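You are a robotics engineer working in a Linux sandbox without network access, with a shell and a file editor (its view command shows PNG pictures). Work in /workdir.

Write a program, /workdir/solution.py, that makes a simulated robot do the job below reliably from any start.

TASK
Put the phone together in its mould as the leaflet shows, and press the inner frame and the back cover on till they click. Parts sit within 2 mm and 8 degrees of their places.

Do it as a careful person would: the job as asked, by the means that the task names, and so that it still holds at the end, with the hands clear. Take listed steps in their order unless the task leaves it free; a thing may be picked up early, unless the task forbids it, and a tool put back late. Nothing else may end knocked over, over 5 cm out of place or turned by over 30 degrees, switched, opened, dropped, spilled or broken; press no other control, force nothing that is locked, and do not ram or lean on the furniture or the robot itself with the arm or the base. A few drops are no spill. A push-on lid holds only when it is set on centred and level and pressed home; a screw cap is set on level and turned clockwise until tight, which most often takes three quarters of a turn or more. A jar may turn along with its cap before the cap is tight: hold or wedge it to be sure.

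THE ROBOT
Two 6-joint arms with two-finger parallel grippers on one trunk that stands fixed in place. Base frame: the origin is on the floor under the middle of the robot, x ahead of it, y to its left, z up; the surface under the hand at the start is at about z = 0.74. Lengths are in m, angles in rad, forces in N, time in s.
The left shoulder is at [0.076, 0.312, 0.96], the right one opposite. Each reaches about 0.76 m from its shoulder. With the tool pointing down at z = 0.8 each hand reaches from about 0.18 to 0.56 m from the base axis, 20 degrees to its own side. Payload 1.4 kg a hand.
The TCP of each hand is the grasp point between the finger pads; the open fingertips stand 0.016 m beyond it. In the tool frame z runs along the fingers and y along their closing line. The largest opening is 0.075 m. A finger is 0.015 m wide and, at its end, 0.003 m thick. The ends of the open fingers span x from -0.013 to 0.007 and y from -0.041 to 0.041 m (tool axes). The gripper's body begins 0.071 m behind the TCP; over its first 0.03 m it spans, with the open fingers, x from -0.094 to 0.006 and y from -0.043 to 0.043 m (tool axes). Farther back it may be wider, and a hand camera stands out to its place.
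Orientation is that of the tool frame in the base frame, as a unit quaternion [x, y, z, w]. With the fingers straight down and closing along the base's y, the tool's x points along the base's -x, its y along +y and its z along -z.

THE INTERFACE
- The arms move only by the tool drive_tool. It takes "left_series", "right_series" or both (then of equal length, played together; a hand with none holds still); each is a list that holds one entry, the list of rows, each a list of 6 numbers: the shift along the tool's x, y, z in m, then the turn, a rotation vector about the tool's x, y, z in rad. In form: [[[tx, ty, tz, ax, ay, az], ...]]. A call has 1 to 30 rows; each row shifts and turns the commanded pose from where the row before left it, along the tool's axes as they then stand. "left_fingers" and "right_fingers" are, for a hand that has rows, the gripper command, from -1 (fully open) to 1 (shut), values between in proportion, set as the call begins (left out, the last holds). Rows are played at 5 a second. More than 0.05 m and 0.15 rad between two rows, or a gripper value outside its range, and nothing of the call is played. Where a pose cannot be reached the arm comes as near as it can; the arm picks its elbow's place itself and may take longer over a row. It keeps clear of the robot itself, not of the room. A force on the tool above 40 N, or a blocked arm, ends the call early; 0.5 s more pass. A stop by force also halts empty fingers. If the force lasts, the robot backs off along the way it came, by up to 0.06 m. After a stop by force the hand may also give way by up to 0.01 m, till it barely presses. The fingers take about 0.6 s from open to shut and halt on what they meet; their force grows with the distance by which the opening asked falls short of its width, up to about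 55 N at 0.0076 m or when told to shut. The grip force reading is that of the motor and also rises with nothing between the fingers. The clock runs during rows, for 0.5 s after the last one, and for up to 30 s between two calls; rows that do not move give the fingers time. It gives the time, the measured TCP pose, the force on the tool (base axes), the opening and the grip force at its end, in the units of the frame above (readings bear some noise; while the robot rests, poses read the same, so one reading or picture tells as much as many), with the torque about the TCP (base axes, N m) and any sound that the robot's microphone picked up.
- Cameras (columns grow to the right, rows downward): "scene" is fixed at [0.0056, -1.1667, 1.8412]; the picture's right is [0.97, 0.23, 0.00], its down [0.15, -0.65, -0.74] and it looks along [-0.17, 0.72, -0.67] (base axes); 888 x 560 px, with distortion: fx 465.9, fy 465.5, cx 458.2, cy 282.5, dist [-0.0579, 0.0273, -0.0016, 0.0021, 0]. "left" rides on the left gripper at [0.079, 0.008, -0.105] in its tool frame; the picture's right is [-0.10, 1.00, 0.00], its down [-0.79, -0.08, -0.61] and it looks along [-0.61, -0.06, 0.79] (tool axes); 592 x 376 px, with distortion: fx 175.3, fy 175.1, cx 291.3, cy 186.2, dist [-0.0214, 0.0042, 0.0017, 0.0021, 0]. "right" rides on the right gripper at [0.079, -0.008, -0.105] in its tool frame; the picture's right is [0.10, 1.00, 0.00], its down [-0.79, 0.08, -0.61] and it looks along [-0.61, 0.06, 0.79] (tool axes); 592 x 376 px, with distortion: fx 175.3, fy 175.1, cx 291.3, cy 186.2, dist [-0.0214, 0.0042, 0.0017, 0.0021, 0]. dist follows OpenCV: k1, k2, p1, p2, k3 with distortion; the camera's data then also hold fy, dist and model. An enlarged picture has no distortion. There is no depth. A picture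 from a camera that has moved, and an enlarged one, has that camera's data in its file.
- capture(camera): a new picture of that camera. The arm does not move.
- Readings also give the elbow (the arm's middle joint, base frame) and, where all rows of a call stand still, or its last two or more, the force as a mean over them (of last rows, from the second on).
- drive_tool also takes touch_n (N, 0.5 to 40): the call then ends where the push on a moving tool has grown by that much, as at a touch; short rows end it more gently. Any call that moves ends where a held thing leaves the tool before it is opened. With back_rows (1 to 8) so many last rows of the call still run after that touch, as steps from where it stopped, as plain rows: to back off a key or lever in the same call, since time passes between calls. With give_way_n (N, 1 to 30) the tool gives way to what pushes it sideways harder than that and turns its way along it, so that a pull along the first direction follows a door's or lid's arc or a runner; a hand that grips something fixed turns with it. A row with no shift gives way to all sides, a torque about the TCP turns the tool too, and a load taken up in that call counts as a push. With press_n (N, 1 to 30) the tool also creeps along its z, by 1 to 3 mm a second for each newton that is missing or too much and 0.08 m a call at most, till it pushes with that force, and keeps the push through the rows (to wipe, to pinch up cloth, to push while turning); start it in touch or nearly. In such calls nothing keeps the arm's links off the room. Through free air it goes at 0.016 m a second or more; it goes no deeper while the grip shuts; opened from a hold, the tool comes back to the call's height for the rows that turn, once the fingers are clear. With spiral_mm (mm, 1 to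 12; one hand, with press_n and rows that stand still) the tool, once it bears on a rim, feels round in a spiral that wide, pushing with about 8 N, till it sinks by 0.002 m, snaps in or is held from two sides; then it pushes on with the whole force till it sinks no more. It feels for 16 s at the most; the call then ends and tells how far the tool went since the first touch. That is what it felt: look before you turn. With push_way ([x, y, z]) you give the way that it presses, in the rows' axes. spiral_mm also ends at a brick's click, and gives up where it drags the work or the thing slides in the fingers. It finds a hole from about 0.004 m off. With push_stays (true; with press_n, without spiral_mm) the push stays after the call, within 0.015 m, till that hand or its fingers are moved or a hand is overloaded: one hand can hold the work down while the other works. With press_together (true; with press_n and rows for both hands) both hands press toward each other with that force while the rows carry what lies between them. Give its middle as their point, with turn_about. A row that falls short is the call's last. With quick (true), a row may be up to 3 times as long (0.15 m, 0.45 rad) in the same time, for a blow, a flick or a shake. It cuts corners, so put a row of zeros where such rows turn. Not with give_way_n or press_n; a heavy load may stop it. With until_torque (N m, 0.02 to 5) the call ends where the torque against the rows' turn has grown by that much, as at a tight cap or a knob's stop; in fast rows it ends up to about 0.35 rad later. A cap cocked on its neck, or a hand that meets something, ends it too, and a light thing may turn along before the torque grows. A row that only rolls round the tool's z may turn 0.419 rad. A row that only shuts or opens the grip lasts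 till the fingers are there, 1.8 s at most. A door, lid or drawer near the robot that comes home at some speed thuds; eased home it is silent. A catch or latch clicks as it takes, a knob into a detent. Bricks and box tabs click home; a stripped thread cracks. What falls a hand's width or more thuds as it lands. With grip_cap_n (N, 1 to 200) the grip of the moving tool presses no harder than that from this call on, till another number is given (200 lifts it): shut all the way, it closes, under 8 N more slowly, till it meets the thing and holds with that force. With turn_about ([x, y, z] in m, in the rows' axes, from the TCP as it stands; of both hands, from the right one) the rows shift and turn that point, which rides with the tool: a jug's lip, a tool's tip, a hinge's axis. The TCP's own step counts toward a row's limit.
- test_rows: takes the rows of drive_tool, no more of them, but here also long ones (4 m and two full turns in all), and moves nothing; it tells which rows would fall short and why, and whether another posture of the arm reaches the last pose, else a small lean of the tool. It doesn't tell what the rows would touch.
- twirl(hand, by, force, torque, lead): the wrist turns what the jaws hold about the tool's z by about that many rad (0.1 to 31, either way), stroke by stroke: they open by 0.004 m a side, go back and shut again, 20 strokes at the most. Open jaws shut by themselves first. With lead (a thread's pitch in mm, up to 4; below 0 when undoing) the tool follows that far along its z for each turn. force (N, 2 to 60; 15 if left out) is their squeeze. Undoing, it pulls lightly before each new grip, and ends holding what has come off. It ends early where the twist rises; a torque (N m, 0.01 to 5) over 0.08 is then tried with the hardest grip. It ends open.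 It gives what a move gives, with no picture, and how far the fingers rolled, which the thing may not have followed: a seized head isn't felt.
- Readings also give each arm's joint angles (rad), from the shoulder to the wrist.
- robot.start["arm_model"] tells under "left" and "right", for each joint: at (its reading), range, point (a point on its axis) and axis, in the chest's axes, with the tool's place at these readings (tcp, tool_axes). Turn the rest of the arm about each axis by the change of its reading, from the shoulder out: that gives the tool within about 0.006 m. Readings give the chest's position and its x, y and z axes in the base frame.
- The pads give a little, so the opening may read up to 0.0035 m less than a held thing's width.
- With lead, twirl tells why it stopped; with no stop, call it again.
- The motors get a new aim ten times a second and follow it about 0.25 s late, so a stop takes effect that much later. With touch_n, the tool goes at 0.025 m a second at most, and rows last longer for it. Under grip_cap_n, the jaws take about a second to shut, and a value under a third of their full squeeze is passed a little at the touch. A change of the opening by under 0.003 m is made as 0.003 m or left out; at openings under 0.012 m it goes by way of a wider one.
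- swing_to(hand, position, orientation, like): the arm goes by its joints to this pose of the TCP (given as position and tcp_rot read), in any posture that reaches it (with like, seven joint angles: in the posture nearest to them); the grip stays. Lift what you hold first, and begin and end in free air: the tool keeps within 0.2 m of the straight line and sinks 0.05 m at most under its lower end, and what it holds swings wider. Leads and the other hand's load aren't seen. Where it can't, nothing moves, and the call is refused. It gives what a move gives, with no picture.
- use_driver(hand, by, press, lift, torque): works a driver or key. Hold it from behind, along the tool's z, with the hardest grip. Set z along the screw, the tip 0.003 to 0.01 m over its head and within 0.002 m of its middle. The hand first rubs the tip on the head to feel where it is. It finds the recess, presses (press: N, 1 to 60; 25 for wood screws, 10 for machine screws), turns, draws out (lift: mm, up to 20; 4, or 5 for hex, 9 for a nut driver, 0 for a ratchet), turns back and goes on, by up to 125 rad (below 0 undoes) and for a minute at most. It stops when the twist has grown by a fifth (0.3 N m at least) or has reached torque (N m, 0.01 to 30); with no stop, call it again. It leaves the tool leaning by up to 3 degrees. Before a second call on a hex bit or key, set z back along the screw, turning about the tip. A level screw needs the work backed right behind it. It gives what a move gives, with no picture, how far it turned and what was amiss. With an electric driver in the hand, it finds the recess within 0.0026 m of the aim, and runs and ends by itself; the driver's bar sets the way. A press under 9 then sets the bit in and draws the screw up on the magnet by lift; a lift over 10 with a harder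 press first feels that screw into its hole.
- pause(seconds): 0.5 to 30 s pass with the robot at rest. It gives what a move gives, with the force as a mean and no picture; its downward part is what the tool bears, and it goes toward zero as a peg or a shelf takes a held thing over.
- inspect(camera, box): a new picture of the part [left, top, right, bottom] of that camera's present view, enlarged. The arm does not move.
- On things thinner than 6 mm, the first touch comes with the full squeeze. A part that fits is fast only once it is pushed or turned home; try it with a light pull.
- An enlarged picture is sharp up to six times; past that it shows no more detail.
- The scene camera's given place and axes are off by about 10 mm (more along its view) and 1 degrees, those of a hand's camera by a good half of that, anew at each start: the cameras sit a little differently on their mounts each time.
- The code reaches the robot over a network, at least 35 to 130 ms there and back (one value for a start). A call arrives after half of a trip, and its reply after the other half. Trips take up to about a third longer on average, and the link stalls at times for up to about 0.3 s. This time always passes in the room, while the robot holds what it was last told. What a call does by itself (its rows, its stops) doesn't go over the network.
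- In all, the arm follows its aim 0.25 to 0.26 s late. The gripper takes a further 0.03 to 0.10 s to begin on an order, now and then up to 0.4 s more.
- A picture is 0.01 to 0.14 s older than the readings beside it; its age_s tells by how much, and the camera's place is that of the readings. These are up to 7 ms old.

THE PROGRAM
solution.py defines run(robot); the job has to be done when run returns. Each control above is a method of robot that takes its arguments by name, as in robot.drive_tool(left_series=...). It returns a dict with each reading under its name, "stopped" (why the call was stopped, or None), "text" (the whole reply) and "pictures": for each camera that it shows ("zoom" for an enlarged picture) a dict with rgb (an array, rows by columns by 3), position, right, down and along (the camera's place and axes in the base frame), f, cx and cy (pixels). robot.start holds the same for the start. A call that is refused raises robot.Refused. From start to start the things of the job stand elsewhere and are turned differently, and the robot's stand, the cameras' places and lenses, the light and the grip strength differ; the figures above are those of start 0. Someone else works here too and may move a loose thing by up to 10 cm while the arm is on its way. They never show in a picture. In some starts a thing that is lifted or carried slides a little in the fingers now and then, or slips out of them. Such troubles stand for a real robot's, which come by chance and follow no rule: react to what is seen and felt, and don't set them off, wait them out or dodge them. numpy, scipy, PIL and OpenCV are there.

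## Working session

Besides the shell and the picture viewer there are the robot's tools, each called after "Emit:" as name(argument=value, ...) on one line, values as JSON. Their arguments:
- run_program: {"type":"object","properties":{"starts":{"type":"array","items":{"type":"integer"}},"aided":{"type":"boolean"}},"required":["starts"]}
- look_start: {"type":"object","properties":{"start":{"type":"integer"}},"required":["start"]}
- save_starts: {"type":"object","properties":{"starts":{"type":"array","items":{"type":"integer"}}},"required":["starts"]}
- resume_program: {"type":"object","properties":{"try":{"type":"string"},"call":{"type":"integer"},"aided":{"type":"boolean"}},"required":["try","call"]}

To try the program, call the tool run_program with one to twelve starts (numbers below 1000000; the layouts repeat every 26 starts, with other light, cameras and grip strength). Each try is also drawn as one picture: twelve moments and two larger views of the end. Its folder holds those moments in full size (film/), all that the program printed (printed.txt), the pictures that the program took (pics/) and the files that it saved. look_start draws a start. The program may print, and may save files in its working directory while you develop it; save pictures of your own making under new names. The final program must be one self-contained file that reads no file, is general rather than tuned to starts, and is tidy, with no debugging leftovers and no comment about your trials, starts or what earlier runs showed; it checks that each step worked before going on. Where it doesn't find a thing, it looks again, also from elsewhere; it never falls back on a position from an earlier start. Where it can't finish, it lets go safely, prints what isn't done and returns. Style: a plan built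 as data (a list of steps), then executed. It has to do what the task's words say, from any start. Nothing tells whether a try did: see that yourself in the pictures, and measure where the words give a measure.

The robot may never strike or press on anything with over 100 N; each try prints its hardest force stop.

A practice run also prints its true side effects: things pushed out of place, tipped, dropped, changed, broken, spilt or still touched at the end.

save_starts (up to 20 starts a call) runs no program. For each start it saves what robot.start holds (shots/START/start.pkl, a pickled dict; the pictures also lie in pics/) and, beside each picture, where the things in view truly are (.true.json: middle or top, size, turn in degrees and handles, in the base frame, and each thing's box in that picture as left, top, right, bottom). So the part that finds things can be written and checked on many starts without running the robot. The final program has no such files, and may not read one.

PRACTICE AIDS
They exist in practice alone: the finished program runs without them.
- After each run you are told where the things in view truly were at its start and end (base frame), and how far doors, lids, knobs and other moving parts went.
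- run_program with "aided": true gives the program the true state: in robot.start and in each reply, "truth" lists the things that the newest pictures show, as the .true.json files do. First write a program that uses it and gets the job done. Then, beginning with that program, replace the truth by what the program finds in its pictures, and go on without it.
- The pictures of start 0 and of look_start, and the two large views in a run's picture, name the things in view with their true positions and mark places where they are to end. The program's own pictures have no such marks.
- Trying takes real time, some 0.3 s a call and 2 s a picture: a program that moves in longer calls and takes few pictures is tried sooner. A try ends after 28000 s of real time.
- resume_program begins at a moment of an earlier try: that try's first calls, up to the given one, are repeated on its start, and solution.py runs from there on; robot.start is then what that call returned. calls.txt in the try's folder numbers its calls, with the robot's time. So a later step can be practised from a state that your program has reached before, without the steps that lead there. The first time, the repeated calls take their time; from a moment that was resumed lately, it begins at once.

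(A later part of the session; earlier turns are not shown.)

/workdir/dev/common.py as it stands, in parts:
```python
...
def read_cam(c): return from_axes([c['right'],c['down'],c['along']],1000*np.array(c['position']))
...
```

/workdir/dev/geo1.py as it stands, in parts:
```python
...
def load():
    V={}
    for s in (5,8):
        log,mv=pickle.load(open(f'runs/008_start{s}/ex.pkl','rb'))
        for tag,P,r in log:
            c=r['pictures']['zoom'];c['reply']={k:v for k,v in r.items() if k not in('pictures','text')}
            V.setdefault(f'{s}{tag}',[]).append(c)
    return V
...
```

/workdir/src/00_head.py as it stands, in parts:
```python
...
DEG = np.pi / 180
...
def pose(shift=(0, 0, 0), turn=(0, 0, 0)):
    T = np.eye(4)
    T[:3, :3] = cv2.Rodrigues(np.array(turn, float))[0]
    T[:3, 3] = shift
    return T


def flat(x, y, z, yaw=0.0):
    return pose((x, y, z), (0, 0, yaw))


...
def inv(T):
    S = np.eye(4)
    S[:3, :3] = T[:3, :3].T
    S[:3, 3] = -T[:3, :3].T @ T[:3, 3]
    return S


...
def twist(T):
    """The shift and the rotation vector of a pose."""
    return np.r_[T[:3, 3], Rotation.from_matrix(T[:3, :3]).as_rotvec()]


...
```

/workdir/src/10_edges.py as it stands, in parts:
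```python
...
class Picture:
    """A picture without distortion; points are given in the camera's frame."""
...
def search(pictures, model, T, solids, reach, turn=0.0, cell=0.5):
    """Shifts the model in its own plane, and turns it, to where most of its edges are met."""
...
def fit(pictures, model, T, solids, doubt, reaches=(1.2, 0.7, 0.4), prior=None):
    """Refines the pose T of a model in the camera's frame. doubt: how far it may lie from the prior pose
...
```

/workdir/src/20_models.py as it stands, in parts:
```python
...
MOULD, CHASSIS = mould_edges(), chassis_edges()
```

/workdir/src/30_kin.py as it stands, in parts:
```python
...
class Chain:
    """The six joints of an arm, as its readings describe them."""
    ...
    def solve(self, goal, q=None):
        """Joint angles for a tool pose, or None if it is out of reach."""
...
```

```bash
cd /workdir; python3 -c "import matplotlib" ; cat > dev/t3.py <<'E'
from common import *
log=pickle.load(open('runs/009_start5/ex.pkl','rb'))
st=pickle.load(open('shots/5/start.pkl','rb'));ch=Chain(st,'right')
def read_tool(r,h):
    T=pose(1000*np.array(r[h+'_position']));T[:3,:3]=Rotation.from_quat(r[h+'_tcp_rot']).as_matrix();return T
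ms=np.array([twist(inv(read_tool(r,'right'))@read_cam(c)) for j,q,r,c in log]);print(ms.mean(0),ms.std(0)*[1,1,1,57,57,57]);m=ms.mean(0);mount=pose(m[:3],m[3:]);print(np.round(mount,4).tolist())
TM=flat(393,-15,753,-np.pi/2)
corr=None;q00=None
for j,q,r,c in log:
    pics=[Picture(c)];Tr=read_cam(c)
    T=inv(Tr)@TM
    if corr is None:
        T=search(pics,MOULD,T,[],20,8*DEG,2.0);T=fit(pics,MOULD,T,[],[30,30,20,.05,.05,.2],(5,3,1.5)).T
    else: T=fit(pics,MOULD,inv(corr)@T,[],[5,5,5,.02,.02,.02],(4,2,1)).T
    f=fit(pics,MOULD+CHASSIS,T,[],[30,30,20,.05,.05,.2],(0.8,.5,.4))
    corr=inv(Tr)@TM@inv(f.T)
    qr=ch.solve(Tr@inv(mount),q);qt=ch.solve(TM@inv(f.T)@inv(mount),q)
    if q00 is None: q00=q.copy();q00[0]-=DEG;d0=qt-qr
    print(j,round(f.share,2),'cmd %5.2f'%((q-q00)[j]/DEG),'read-cmd',(qr-q)/DEG,'true-read',(qt-qr-d0)/DEG)
E
python3 dev/t3.py
```

```text
[  79.04   -7.39 -104.75   -0.53   -0.48    1.42] [0.16 0.19 0.14 0.05 0.05 0.05]
[[0.0967, -0.7871, -0.6092, 79.0438], [0.9953, 0.0768, 0.0588, -7.3949], [0.0005, -0.6121, 0.7908, -104.7471], [0.0, 0.0, 0.0, 1.0]]
0 0.96 cmd  1.00 read-cmd [-0.22 -0.63  0.31 -0.53 -0.37 -0.19] true-read [0. 0. 0. 0. 0. 0.]
0 0.96 cmd  2.00 read-cmd [-0.42 -0.52 -0.08 -0.31 -0.45 -0.13] true-read [-0.    0.05  0.02  0.1   0.05 -0.  ]
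0 0.97 cmd  1.60 read-cmd [-0.07 -0.47 -0.04 -0.15 -0.39 -0.13] true-read [ 0.07  0.04 -0.09  0.12  0.06  0.02]
0 0.95 cmd  1.20 read-cmd [ 0.08 -0.39 -0.24 -0.06 -0.34  0.01] true-read [ 0.3   0.01  0.02  0.03 -0.    0.03]
0 0.96 cmd  0.80 read-cmd [ 0.24 -0.51 -0.01 -0.23 -0.38  0.02] true-read [ 0.35  0.06 -0.1   0.13  0.07  0.01]
0 0.96 cmd  0.40 read-cmd [ 0.29 -0.5   0.24 -0.35 -0.32  0.02] true-read [ 0.33  0.11 -0.15  0.21  0.    0.02]
0 0.96 cmd  0.00 read-cmd [ 0.26 -0.45  0.21 -0.25 -0.3  -0.03] true-read [ 0.35  0.09 -0.09  0.14 -0.03  0.05]
0 0.96 cmd -0.50 read-cmd [ 0.29 -0.48  0.01 -0.17 -0.31 -0.03] true-read [ 0.37  0.15 -0.28  0.16  0.01  0.04]
0 0.96 cmd -1.00 read-cmd [ 0.13 -0.45 -0.01 -0.14 -0.33  0.01] true-read [ 0.35  0.14 -0.31  0.16  0.05  0.03]
0 0.96 cmd -2.00 read-cmd [ 0.16 -0.39 -0.18 -0.04 -0.34 -0.16] true-read [ 0.4   0.11 -0.26  0.15  0.09  0.08]
0 0.96 cmd -1.60 read-cmd [-0.05 -0.37 -0.09 -0.11 -0.26 -0.13] true-read [ 0.21  0.1  -0.19  0.19  0.02  0.04]
0 0.96 cmd -1.20 read-cmd [-0.29 -0.37 -0.   -0.02 -0.31 -0.08] true-read [ 0.06  0.11 -0.28  0.2   0.08  0.04]
0 0.95 cmd -0.80 read-cmd [-0.3  -0.32 -0.25  0.02 -0.24 -0.06] true-read [ 0.01  0.01 -0.02  0.09  0.05  0.02]
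0 0.96 cmd -0.40 read-cmd [-0.34 -0.25 -0.46  0.13 -0.26 -0.02] true-read [-0.01  0.06 -0.12  0.21  0.02  0.03]
0 0.96 cmd  0.00 read-cmd [-0.4  -0.26 -0.42  0.12 -0.25  0.  ] true-read [ 0.02  0.08 -0.15  0.24  0.02  0.02]
0 0.95 cmd  0.50 read-cmd [-0.34 -0.25 -0.45  0.14 -0.27 -0.02] true-read [-0.02  0.    0.02  0.12  0.04  0.01]
0 0.96 cmd  1.00 read-cmd [-0.39 -0.33 -0.04  0.09 -0.26  0.01] true-read [ 0.03  0.12 -0.18  0.22  0.03  0.03]
1 0.96 cmd  1.00 read-cmd [ 0.17 -0.47 -0.31  0.18 -0.28  0.04] true-read [ 0.34  0.04 -0.06  0.13  0.07  0.02]
1 0.95 cmd  2.00 read-cmd [ 0.18 -1.11 -0.05  0.12 -0.25 -0.01] true-read [ 0.33  0.05 -0.13  0.16  0.09  0.07]
1 0.95 cmd  1.60 read-cmd [ 0.16 -0.48 -0.18  0.27 -0.26 -0.03] true-read [ 0.34 -0.02 -0.03  0.03  0.11  0.09]
1 0.95 cmd  1.20 read-cmd [ 0.17 -0.19 -0.16  0.1  -0.21  0.02] true-read [ 0.32  0.05 -0.03  0.07  0.08  0.06]
1 0.95 cmd  0.80 read-cmd [ 0.16  0.27 -0.47  0.22 -0.22  0.03] true-read [0.31 0.03 0.01 0.02 0.07 0.04]
1 0.96 cmd  0.40 read-cmd [ 0.16  0.62 -0.44  0.2  -0.22  0.03] true-read [ 0.3   0.08 -0.02  0.04  0.06  0.03]
1 0.96 cmd  0.00 read-cmd [ 0.14  0.87 -0.09 -0.08 -0.22  0.03] true-read [ 0.33  0.12 -0.07  0.1   0.07  0.04]
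1 0.96 cmd -0.50 read-cmd [ 0.09  1.4  -0.31  0.16 -0.2  -0.01] true-read [ 0.36  0.07  0.06 -0.12  0.04  0.07]
1 0.96 cmd -1.00 read-cmd [ 0.1   1.27 -0.22 -0.05 -0.21  0.03] true-read [0.34 0.08 0.04 0.03 0.05 0.04]
1 0.96 cmd -2.00 read-cmd [ 0.05  1.52 -0.44  0.1  -0.2  -0.02] true-read [ 0.36  0.22 -0.21  0.22  0.01  0.05]
1 0.96 cmd -1.60 read-cmd [ 0.05  0.94 -0.12  0.08 -0.17  0.01] true-read [ 0.36  0.16 -0.11  0.16  0.01  0.04]
1 0.96 cmd -1.20 read-cmd [ 0.06  0.57  0.08 -0.   -0.23  0.02] true-read [ 0.34  0.1  -0.08  0.17  0.06  0.03]
1 0.96 cmd -0.80 read-cmd [ 0.09  0.17 -0.02  0.06 -0.17  0.04] true-read [ 0.3   0.12 -0.13  0.2   0.01  0.01]
1 0.96 cmd -0.40 read-cmd [ 0.06 -0.21 -0.    0.03 -0.22  0.02] true-read [ 0.32  0.08 -0.11  0.2   0.06  0.03]
1 0.96 cmd  0.00 read-cmd [ 0.09 -0.57  0.11 -0.04 -0.14  0.04] true-read [ 0.3   0.06 -0.1   0.22  0.03  0.02]
1 0.96 cmd  0.50 read-cmd [ 0.04 -1.05  0.3  -0.18 -0.18  0.  ] true-read [ 0.33  0.16 -0.29  0.3   0.06  0.04]
1 0.95 cmd  1.00 read-cmd [ 0.07 -0.48 -0.1   0.15 -0.17 -0.  ] true-read [ 0.31 -0.02  0.02  0.04  0.07  0.06]
2 0.95 cmd  1.00 read-cmd [ 0.04  0.46 -0.63  0.15 -0.17 -0.01] true-read [ 0.34 -0.01  0.08 -0.04  0.09  0.07]
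2 0.94 cmd  2.00 read-cmd [ 0.11  0.44  0.49  0.02 -0.17  0.03] true-read [ 0.29  0.08 -0.06 -0.1   0.11  0.05]
2 0.95 cmd  1.60 read-cmd [ 0.08  0.38  0.57 -0.11 -0.18  0.02] true-read [ 0.29  0.16 -0.23  0.06  0.08  0.05]
2 0.96 cmd  1.20 read-cmd [ 0.07  0.41  0.33 -0.05 -0.17  0.01] true-read [ 0.31  0.12 -0.14 -0.01  0.08  0.05]
2 0.95 cmd  0.80 read-cmd [ 0.08  0.38  0.57 -0.19 -0.17  0.01] true-read [ 0.29  0.14 -0.22  0.11  0.09  0.06]
2 0.95 cmd  0.40 read-cmd [ 0.07  0.4   0.26 -0.13 -0.16  0.02] true-read [ 0.3   0.04  0.   -0.05  0.09  0.05]
2 0.95 cmd  0.00 read-cmd [ 0.08  0.34  0.19 -0.07 -0.14  0.03] true-read [ 0.27  0.11 -0.05  0.04  0.05  0.02]
2 0.96 cmd -0.50 read-cmd [ 0.07  0.34  0.6  -0.14 -0.15  0.01] true-read [ 0.28  0.11 -0.08  0.11  0.06  0.05]
2 0.95 cmd -1.00 read-cmd [ 0.06  0.37 -0.45  0.21 -0.14  0.02] true-read [ 0.28  0.06  0.02 -0.03  0.04  0.03]
2 0.95 cmd -2.00 read-cmd [ 0.09  0.34  0.15  0.04 -0.12  0.04] true-read [0.25 0.03 0.08 0.03 0.03 0.01]
2 0.96 cmd -1.60 read-cmd [ 0.02  0.41 -0.19  0.11 -0.18  0.  ] true-read [0.31 0.   0.12 0.03 0.07 0.04]
2 0.96 cmd -1.20 read-cmd [-0.01  0.35  0.05 -0.14 -0.16 -0.02] true-read [ 0.34  0.09 -0.    0.14  0.06  0.06]
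2 0.96 cmd -0.80 read-cmd [-0.01  0.36 -0.34 -0.09 -0.17 -0.02] true-read [ 0.34  0.08 -0.02  0.11  0.06  0.06]
2 0.96 cmd -0.40 read-cmd [ 0.04  0.33 -0.32 -0.2  -0.12  0.02] true-read [ 0.27  0.11 -0.16  0.2   0.05  0.02]
2 0.96 cmd  0.00 read-cmd [ 0.01  0.34 -0.55  0.23 -0.12  0.02] true-read [ 0.3   0.11 -0.17  0.14  0.04  0.02]
2 0.96 cmd  0.50 read-cmd [-0.    0.26  0.28 -0.1  -0.16  0.  ] true-read [ 0.33  0.18 -0.31  0.21  0.11  0.05]
2 0.95 cmd  1.00 read-cmd [ 0.01  0.29 -0.04 -0.11 -0.17  0.01] true-read [ 0.32  0.1  -0.13  0.04  0.14  0.06]
3 0.96 cmd  1.50 read-cmd [ 0.03  0.37 -0.48 -0.36 -0.15  0.  ] true-read [ 0.3  -0.06  0.15 -0.11  0.14  0.07]
3 0.95 cmd  3.00 read-cmd [ 0.07  0.36 -0.15 -0.51 -0.15 -0.01] true-read [ 0.25 -0.    0.03 -0.15  0.11  0.07]
3 0.96 cmd  2.40 read-cmd [ 0.04  0.28 -0.17  0.04 -0.15 -0.  ] true-read [ 0.27  0.11 -0.15  0.12  0.1   0.06]
3 0.95 cmd  1.80 read-cmd [-0.    0.3  -0.19  0.49 -0.19 -0.02] true-read [ 0.31  0.09 -0.12  0.12  0.13  0.07]
3 0.96 cmd  1.20 read-cmd [ 0.01  0.3  -0.48  0.78 -0.14 -0.02] true-read [ 0.29  0.05 -0.07  0.15  0.1   0.08]
3 0.96 cmd  0.60 read-cmd [ 0.05  0.43 -0.74  0.95 -0.13 -0.01] true-read [ 0.25 -0.08  0.17  0.03  0.08  0.07]
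3 0.95 cmd  0.00 read-cmd [ 0.    0.31 -0.38  0.79 -0.12  0.01] true-read [ 0.3   0.03 -0.01  0.12  0.1   0.06]
3 0.96 cmd -0.75 read-cmd [ 0.01  0.38 -0.79  0.88 -0.09 -0.  ] true-read [ 0.28  0.08 -0.07  0.19  0.02  0.04]
3 0.95 cmd -1.50 read-cmd [-0.    0.38 -0.77  0.96 -0.09  0.03] true-read [ 0.28  0.1  -0.11  0.23  0.04  0.01]
3 0.95 cmd -3.00 read-cmd [-0.02  0.4  -0.76  0.73 -0.06  0.04] true-read [ 0.28  0.13 -0.11  0.25 -0.   -0.01]
3 0.96 cmd -2.40 read-cmd [-0.05  0.35 -0.36 -0.06 -0.09  0.01] true-read [ 0.31  0.17 -0.17  0.25  0.03  0.03]
3 0.96 cmd -1.80 read-cmd [-0.04  0.33 -0.37 -0.07 -0.08  0.02] true-read [ 0.3   0.15 -0.17  0.14  0.03  0.01]
3 0.95 cmd -1.20 read-cmd [-0.02  0.37 -0.36 -0.23 -0.09  0.  ] true-read [ 0.29  0.1  -0.1   0.07  0.05  0.03]
3 0.96 cmd -0.60 read-cmd [ 0.    0.35 -0.29 -0.62 -0.11  0.03] true-read [ 0.26  0.11 -0.09  0.03  0.06  0.01]
3 0.96 cmd  0.00 read-cmd [-0.03  0.29  0.35 -1.05 -0.11 -0.01] true-read [ 0.28  0.2  -0.27  0.11  0.05  0.04]
3 0.95 cmd  0.75 read-cmd [-0.03  0.39  0.23 -0.95 -0.13 -0.02] true-read [ 0.3   0.06  0.04 -0.12  0.11  0.07]
3 0.95 cmd  1.50 read-cmd [-0.03  0.36  0.46 -0.88 -0.14  0.  ] true-read [ 0.29  0.09 -0.03 -0.12  0.1   0.04]
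4 0.96 cmd  1.50 read-cmd [-0.01  0.34 -0.2   0.3  -0.3   0.01] true-read [ 0.26  0.07 -0.08  0.15 -0.01  0.02]
4 0.94 cmd  3.00 read-cmd [-0.05  0.36  0.1   0.04 -0.6   0.03] true-read [ 0.3  -0.01  0.14  0.   -0.01  0.01]
4 0.96 cmd  2.40 read-cmd [-0.04  0.36  0.03  0.08 -0.1   0.03] true-read [ 0.27  0.08 -0.01  0.1   0.06 -0.02]
4 0.95 cmd  1.80 read-cmd [-0.09  0.28 -0.22  0.22  0.34 -0.01] true-read [ 0.32  0.11 -0.03  0.12  0.19  0.03]
4 0.95 cmd  1.20 read-cmd [ 0.04  0.37  0.31 -0.19  0.69  0.04] true-read [ 0.19  0.06 -0.02  0.12  0.13 -0.02]
4 0.96 cmd  0.60 read-cmd [-0.02  0.32  0.04 -0.06  0.62  0.  ] true-read [ 0.26  0.09 -0.07 -0.03  0.21  0.04]
4 0.96 cmd  0.00 read-cmd [-0.02  0.3   0.05 -0.1   0.66  0.02] true-read [ 0.25  0.13 -0.14  0.05  0.17  0.02]
4 0.96 cmd -0.75 read-cmd [-0.03  0.36 -0.11 -0.06  0.54  0.01] true-read [ 0.27  0.04  0.06 -0.01  0.17  0.04]
4 0.96 cmd -1.50 read-cmd [ 0.03  0.33 -0.02 -0.09  0.69  0.03] true-read [ 0.2   0.05 -0.01  0.01  0.2   0.02]
4 0.96 cmd -3.00 read-cmd [ 0.01  0.23  0.14 -0.24  0.6   0.03] true-read [ 0.24  0.14 -0.2   0.16  0.18  0.05]
4 0.96 cmd -2.40 read-cmd [-0.04  0.28 -0.17  0.    0.03  0.02] true-read [ 0.28  0.09 -0.14  0.09  0.14  0.06]
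4 0.96 cmd -1.80 read-cmd [-0.    0.34 -0.09 -0.12 -0.27  0.01] true-read [ 0.24  0.03 -0.03  0.04  0.04  0.07]
4 0.95 cmd -1.20 read-cmd [-0.02  0.22  0.09 -0.19 -0.66  0.02] true-read [ 0.25  0.18 -0.26  0.15  0.    0.05]
4 0.95 cmd -0.60 read-cmd [-0.03  0.29  0.5  -0.43 -0.64  0.01] true-read [ 0.26  0.1  -0.07  0.03  0.02  0.06]
4 0.96 cmd  0.00 read-cmd [-0.08  0.25  0.41 -0.46 -0.76 -0.01] true-read [ 0.31  0.13 -0.13  0.06 -0.    0.07]
4 0.96 cmd  0.75 read-cmd [-0.07  0.32  0.02 -0.12 -0.64  0.  ] true-read [ 0.28  0.13 -0.12  0.02 -0.01  0.04]
4 0.96 cmd  1.50 read-cmd [-0.02  0.32 -0.01 -0.15 -0.52  0.01] true-read [ 0.22  0.09 -0.05  0.02 -0.03  0.02]
5 0.95 cmd  1.50 read-cmd [-0.04  0.27 -0.04 -0.07  0.45 -0.34] true-read [ 0.26  0.1  -0.1   0.07  0.17  0.01]
5 0.96 cmd  3.00 read-cmd [-0.03  0.38 -0.26 -0.04  0.45 -0.49] true-read [ 0.25  0.07 -0.02  0.13  0.16  0.01]
5 0.96 cmd  2.40 read-cmd [-0.05  0.34 -0.18 -0.07  0.45  0.06] true-read [ 0.28  0.07 -0.03  0.11  0.16  0.06]
5 0.96 cmd  1.80 read-cmd [-0.02  0.26  0.01 -0.16  0.44  0.32] true-read [ 0.23  0.18 -0.28  0.25  0.16  0.07]
5 0.96 cmd  1.20 read-cmd [-0.05  0.27 -0.07 -0.12  0.45  0.21] true-read [ 0.26  0.12 -0.11  0.15  0.16  0.08]
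5 0.96 cmd  0.60 read-cmd [-0.05  0.24  0.02 -0.19  0.43  0.14] true-read [ 0.25  0.15 -0.19  0.21  0.15  0.08]
5 0.96 cmd  0.00 read-cmd [-0.03  0.25 -0.01 -0.14  0.44  0.47] true-read [ 0.23  0.12 -0.13  0.15  0.15  0.07]
5 0.96 cmd -0.75 read-cmd [-0.06  0.27 -0.09 -0.08  0.46  0.53] true-read [ 0.25  0.11 -0.05  0.1   0.11  0.05]
5 0.95 cmd -1.50 read-cmd [-0.03  0.2   0.12 -0.22  0.41  0.33] true-read [ 0.22  0.17 -0.24  0.24  0.17  0.07]
5 0.96 cmd -3.00 read-cmd [ 0.01  0.27 -0.04 -0.1   0.42  0.44] true-read [0.16 0.06 0.01 0.08 0.14 0.04]
5 0.96 cmd -2.40 read-cmd [-0.    0.25 -0.   -0.12  0.42 -0.12] true-read [ 0.18  0.07 -0.01  0.08  0.15  0.  ]
5 0.96 cmd -1.80 read-cmd [-0.06  0.25  0.01 -0.13  0.42 -0.53] true-read [ 0.23  0.05  0.01  0.07  0.13 -0.03]
5 0.96 cmd -1.20 read-cmd [ 0.    0.32  0.07 -0.08  0.43 -0.44] true-read [ 0.18  0.    0.07  0.07  0.15 -0.03]
5 0.95 cmd -0.60 read-cmd [-0.01  0.19  0.26 -0.1   0.43 -0.44] true-read [ 0.2   0.19 -0.23  0.16  0.15 -0.02]
5 0.95 cmd  0.00 read-cmd [ 0.01  0.16  0.33 -0.13  0.4  -0.37] true-read [ 0.19  0.14 -0.17  0.08  0.2   0.  ]
5 0.96 cmd  0.75 read-cmd [ 0.02  0.24 -0.09 -0.01  0.41 -0.48] true-read [ 0.17  0.11 -0.1   0.03  0.15 -0.02]
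5 0.95 cmd  1.50 read-cmd [-0.03  0.3  -0.24 -0.01  0.41 -0.66] true-read [0.22 0.05 0.05 0.03 0.16 0.02]Traceback (most recent call last):
  File "<string>", line 1, in <module>
    import matplotlib
ModuleNotFoundError: No module named 'matplotlib'
```

```bash
cd /workdir; ls; ls src dev runs; cat src/00_head.py src/10_edges.py
```

```text
dev
pics
runs
shots
solution.py
src
start0
dev:
common.py
exhead.py
exhead2.py
geo0.py
geo1.py
geo2.py
geo3.py
geo4.py
kin.py
mont.py
poses0.pkl
poses1.pkl
poses2.pkl
poses3.pkl
poses4.pkl
reach.py
t1.py
t2.py
t3.py

runs:
002_start1
004_start0
005_start0
006_start4
007_start4
008_start5
008_start8
009_start5

src:
00_head.py
10_edges.py
20_models.py
30_kin.py
"""Puts the phone together in its mould, in the order of the leaflet.

The arms' readings are too coarse for pockets with 0.3 mm of play, so every pose that matters is
measured by fitting edge models of the mould, the parts and the fingers to hand camera pictures.
Lengths are in mm and angles in rad. The work frame has its origin in the middle of the mould's
plate, x toward the camera end and z up.
"""
import itertools
from dataclasses import dataclass, field

import cv2
import numpy as np
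from scipy.ndimage import gaussian_filter1d
from scipy.spatial.transform import Rotation

DEG = np.pi / 180


# ---------------------------------------------------------------- poses as 4 x 4 matrices

def pose(shift=(0, 0, 0), turn=(0, 0, 0)):
    T = np.eye(4)
    T[:3, :3] = cv2.Rodrigues(np.array(turn, float))[0]
    T[:3, 3] = shift
    return T


def flat(x, y, z, yaw=0.0):
    return pose((x, y, z), (0, 0, yaw))


def from_axes(axes, origin):
    u, _, vt = np.linalg.svd(np.array(axes, float).T)
    T = np.eye(4)
    T[:3, :3], T[:3, 3] = u @ vt, origin
    return T


def inv(T):
    S = np.eye(4)
    S[:3, :3] = T[:3, :3].T
    S[:3, 3] = -T[:3, :3].T @ T[:3, 3]
    return S


def carry(T, points):
    return np.asarray(points, float) @ T[:3, :3].T + T[:3, 3]


def twist(T):
    """The shift and the rotation vector of a pose."""
    return np.r_[T[:3, 3], Rotation.from_matrix(T[:3, :3]).as_rotvec()]


def yaw_of(T):
    return np.arctan2(T[1, 0], T[0, 0])


def wrap(angle, period=2 * np.pi):
    return (angle + period / 2) % period - period / 2


def unit(v):
    return v / np.maximum(np.linalg.norm(v, axis=-1, keepdims=True), 1e-9)


# ---------------------------------------------------------------- edge models

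# How the colour changes on leaving a shape, as weights of red, green and blue.
DARK, BRIGHT, WARM, GREEN = range(4)
CUES = np.array([[1 / 3, 1 / 3, 1 / 3], [-1 / 3, -1 / 3, -1 / 3], [-0.6, 0, 0.5], [0, -1, 1]], np.float32)


@dataclass
class Edges:
    """Samples along outlines. Each has three corners of its cross-section, of which the
    outermost as seen from the camera makes the edge."""
    corners: np.ndarray
    normals: np.ndarray
    cues: np.ndarray

    def __add__(self, other):
        return Edges(*(np.concatenate(pair) for pair in zip(vars(self).values(), vars(other).values())))

    def __getitem__(self, keep):
        return Edges(self.corners[keep], self.normals[keep], self.cues[keep])

    def moved(self, T):
        return Edges(carry(T, self.corners), self.normals @ T[:3, :3].T, self.cues)

    def seen_from(self, eye):
        outward = np.einsum("nkc,nc->nk", unit(self.corners - eye), self.normals)
        return self.corners[np.arange(len(outward)), outward.argmax(1)]


def edges(points, normals, section, cue):
    """section: (outward offset, height) of the corners of the outline's cross-section."""
    section = np.array((list(section) * 3)[:3], float)
    normals = np.c_[normals, np.zeros(len(normals))]
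    corners = np.c_[points, np.zeros(len(points))][:, None] + normals[:, None] * section[None, :, :1]
    corners[..., 2] = section[:, 1]
    return Edges(corners, normals, np.full(len(points), cue))


def line(a, b, normal, section, cue, step=1.5):
    count = max(2, int(np.hypot(b[0] - a[0], b[1] - a[1]) / step) + 1)
    return edges(np.linspace(a, b, count), np.tile(normal, (count, 1)), section, cue)


def rect(x, y, w, h, section, cue, trim=0.8, step=1.5, sides="NSEW", hole=False):
    found = []
    for side in sides:
        n = np.array({"N": (0, 1), "S": (0, -1), "E": (1, 0), "W": (-1, 0)}[side], float)
        middle = np.array([x, y]) + n * (w / 2, h / 2)
        half = np.abs(n[::-1]) * (w / 2 - trim, h / 2 - trim)
        found.append(line(middle - half, middle + half, -n if hole else n, section, cue, step))
    return join(found)


def disc(x, y, diameter, section, cue, count=20):
    a = np.arange(count) * 2 * np.pi / count
    normals = np.c_[np.cos(a), np.sin(a)]
    return edges((x, y) + normals * diameter / 2, normals, section, cue)


def join(items):
    items = list(items)
    return sum(items[1:], items[0])


def block(x, y, w, h, z0, z1):
    """A box as half-spaces: rows (n, d) with n . p + d <= 0 inside."""
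    return np.array([[1, 0, 0, -x - w / 2], [-1, 0, 0, x - w / 2], [0, 1, 0, -y - h / 2],
                     [0, -1, 0, y - h / 2], [0, 0, 1, -z1], [0, 0, -1, z0]], float)


def placed(solids, T):
    back = inv(T)
    return [solid @ back for solid in solids]


def hidden(points, eye, solids, margin=0.3):
    """Which points have one of the convex solids between them and the eye."""
    rays = eye - points
    blocked = np.zeros(len(points), bool)
    for solid in solids:
        height = points @ solid[:, :3].T + solid[:, 3] - margin
        rate = rays @ solid[:, :3].T
        t = -height / np.where(np.abs(rate) < 1e-9, 1e-9, rate)
        enter = np.where(rate < 0, t, 0).max(1).clip(0)
        leave = np.where(rate >= 0, t, 1).min(1)
        blocked |= enter < leave
    return blocked


# ---------------------------------------------------------------- fitting models to pictures

class Picture:
    """A picture without distortion; points are given in the camera's frame."""

    def __init__(self, data):
        self.f, self.centre = data["f"], np.array([data["cx"], data["cy"]])
        self.rgb = np.asarray(data["rgb"], np.float32)
        self.size = np.array(self.rgb.shape[1::-1])

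    def project(self, points):
        return self.centre + self.f * points[..., :2] / np.maximum(points[..., 2:], 1e-3)

    def shows(self, points, border=0.0):
        uv = self.project(points)
        return (points[..., 2] > 20) & (uv >= border).all(-1) & (uv <= self.size - 1 - border).all(-1)

    def sample(self, uv):
        flat_uv = uv.reshape(len(uv), -1, 2).astype(np.float32)
        colours = cv2.remap(self.rgb, flat_uv, None, cv2.INTER_LINEAR, borderMode=cv2.BORDER_REPLICATE)
        return colours.reshape(uv.shape[:-1] + (3,))


class Probe:
    """The colour steps across a model's edges in one picture, within reach (mm) of where they are due."""
    STEP = 0.5

    def __init__(self, picture, points, normals, cues, T, reach, up=(0, 0, 1)):
        inside = picture.shows(carry(T, points), 4)
        self.picture, self.index = picture, np.flatnonzero(inside)
        self.points = points = points[inside]
        if not len(points):
            return
        normals, cues = normals[inside], cues[inside]
        seen = carry(T, points)
        self.uv = picture.project(seen)
        along = unit(picture.project(carry(T, points + 0.1 * np.cross(normals, up))) - self.uv)
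        across = along[:, ::-1] * (1, -1)
        outward = picture.project(carry(T, points + 0.1 * normals)) - self.uv
        self.across = across * np.sign((outward * across).sum(1, keepdims=True))
        self.scale = picture.f / seen[:, 2]
        self.reach = np.maximum(reach * self.scale, 1.5)
        count = int(np.ceil((min(self.reach.max(), 120) + 3) / self.STEP))
        self.offsets = np.arange(-count, count + 1) * self.STEP
        spots = self.uv[:, None] + self.offsets[:, None] * self.across[:, None]
        colours = sum(picture.sample(spots + k * along[:, None]) for k in (-2, -1, 0, 1, 2)) / 5
        rise = gaussian_filter1d(np.einsum("nkc,nc->nk", colours, CUES[cues]), 1.3, axis=1, order=1, mode="nearest")
        self.rise = rise / self.STEP
        self.contrast = self.rise / (gaussian_filter1d(colours.mean(2), 4, axis=1, mode="nearest") + 15)
        self.contrast[((spots < 1) | (spots > picture.size - 2)).any(2)] = 0

    def matches(self):
        """For each sample the offset (px) of the best step, and whether there is a clear one."""
        rows = np.arange(len(self.points))
        peak = np.zeros_like(self.rise, bool)
        peak[:, 1:-1] = (self.rise[:, 1:-1] > self.rise[:, :-2]) & (self.rise[:, 1:-1] >= self.rise[:, 2:])
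        away = np.abs(self.offsets) / self.reach[:, None]
        worth = np.where(peak & (away <= 1), np.minimum(self.contrast, 0.25) * (1 - 0.5 * away), 0)
        best = worth.argmax(1).clip(1, len(self.offsets) - 2)
        before, at, after = (self.rise[rows, best + k] for k in (-1, 0, 1))
        fine = np.clip((before - after) / np.minimum(2 * (before - 2 * at + after), -1e-6), -0.5, 0.5)
        return self.offsets[best] + fine * self.STEP, (worth[rows, best] > 0.02) & (at > 1.5)

    def slopes(self, T):
        """How far (px) each sample moves across its edge with a shift or turn of the model in its own frame."""
        seen = carry(T, self.points)
        towards = np.c_[self.across, -(self.across * seen[:, :2]).sum(1) / seen[:, 2]] * (self.picture.f / seen[:, 2:])
        towards = towards @ T[:3, :3]
        return np.c_[towards, np.cross(self.points, towards)]

    def support(self, T, moves, blur):
        """For each small move of the model (rows of twists), how well its samples then lie on steps."""
        width = max(1, int(round(blur * np.median(self.scale) / self.STEP))) * 2 + 1
        worth = cv2.dilate(np.minimum(self.contrast / 0.08, 1).clip(0).astype(np.float32), np.ones((1, width), np.uint8))
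        worth -= worth.mean(1, keepdims=True)
        columns = np.rint((moves @ self.slopes(T).T - self.offsets[0]) / self.STEP).astype(int)
        return worth[np.arange(len(self.points)), columns.clip(0, len(self.offsets) - 1)].sum(1)


@dataclass
class Fit:
    T: np.ndarray
    share: float = 0.0
    count: int = 0
    spread: np.ndarray = field(default_factory=lambda: np.full(6, np.inf))


def probes(pictures, model, T, solids, reach):
    """solids: what may hide the model, in the camera's frame."""
    points = model.seen_from(inv(T)[:3, 3])
    free = ~hidden(carry(T, points), np.zeros(3), solids)
    made = [Probe(p, points[free], model.normals[free], model.cues[free], T, reach) for p in pictures]
    return [p for p in made if len(p.points)]


def search(pictures, model, T, solids, reach, turn=0.0, cell=0.5):
    """Shifts the model in its own plane, and turns it, to where most of its edges are met."""
    radius = np.linalg.norm(model.corners[:, 0, :2], axis=1).max()
    steps = np.arange(-reach, reach + cell / 2, cell)
    turns = np.linspace(-turn, turn, 2 * int(turn * radius / cell / 2) + 1) if turn * radius > 2 * cell else [0.0]
    moves = np.array([(x, y, 0, 0, 0, a) for x in steps for y in steps for a in turns])
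    thinned = model[::max(1, len(model.cues) // 350)]
    found = probes(pictures, thinned, T, solids, 1.5 * reach + turn * radius)
    if not found:
        return T
    best = moves[sum(p.support(T, moves, 0.7 * cell) for p in found).argmax()]
    return T @ pose(best[:3], best[3:])


def fit(pictures, model, T, solids, doubt, reaches=(1.2, 0.7, 0.4), prior=None):
    """Refines the pose T of a model in the camera's frame. doubt: how far it may lie from the prior pose
    (T if none is given), along and about the model's axes."""
    prior = T if prior is None else prior
    stiffness = np.diag(1 / np.array(doubt, float) ** 2)
    result = Fit(T)
    for reach in reaches:
        found = probes(pictures, model, T, solids, reach)
        if not found:
            return Fit(T)
        offsets, clear = (np.concatenate(x) for x in zip(*(p.matches() for p in found)))
        slopes = np.concatenate([p.slopes(T) for p in found])
        scale = np.concatenate([p.scale for p in found])
        noise = np.hypot(0.3, 0.1 * scale)
        strayed, move = twist(inv(prior) @ T), np.zeros(6)
        for width in (reach, reach / 2, reach / 3, reach / 4, reach / 4):
            miss = (offsets - slopes @ move) / np.maximum(width * scale, 0.5)
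            weights = clear / (1 + miss ** 2) ** 2 / noise ** 2 / 4
            normal = slopes.T @ (slopes * weights[:, None]) + stiffness
            move = np.linalg.solve(normal, slopes.T @ (weights * offsets) - stiffness @ strayed)
        T = T @ pose(move[:3], move[3:])
        met = clear & (np.abs(offsets - slopes @ move) < np.maximum(0.2 * scale, 0.7))
        result = Fit(T, met.mean(), int(met.sum()), np.sqrt(np.diag(np.linalg.inv(normal))))
    return result


def top_view(pictures, T, box, z, scale):
    """The plane at height z of the frame T as seen from above; box is (x0, y0, x1, y1). Unseen places are NaN."""
    x, y = np.meshgrid(np.arange(box[0], box[2], 1 / scale), np.arange(box[1], box[3], 1 / scale))
    points = carry(T, np.dstack([x, y, np.full_like(x, z)]))
    view = np.full(x.shape + (3,), np.nan, np.float32)
    for picture in sorted(pictures, key=lambda p: p.f):
        inside = picture.shows(points, 1)
        view[inside] = picture.sample(picture.project(points))[inside]
    return view
```

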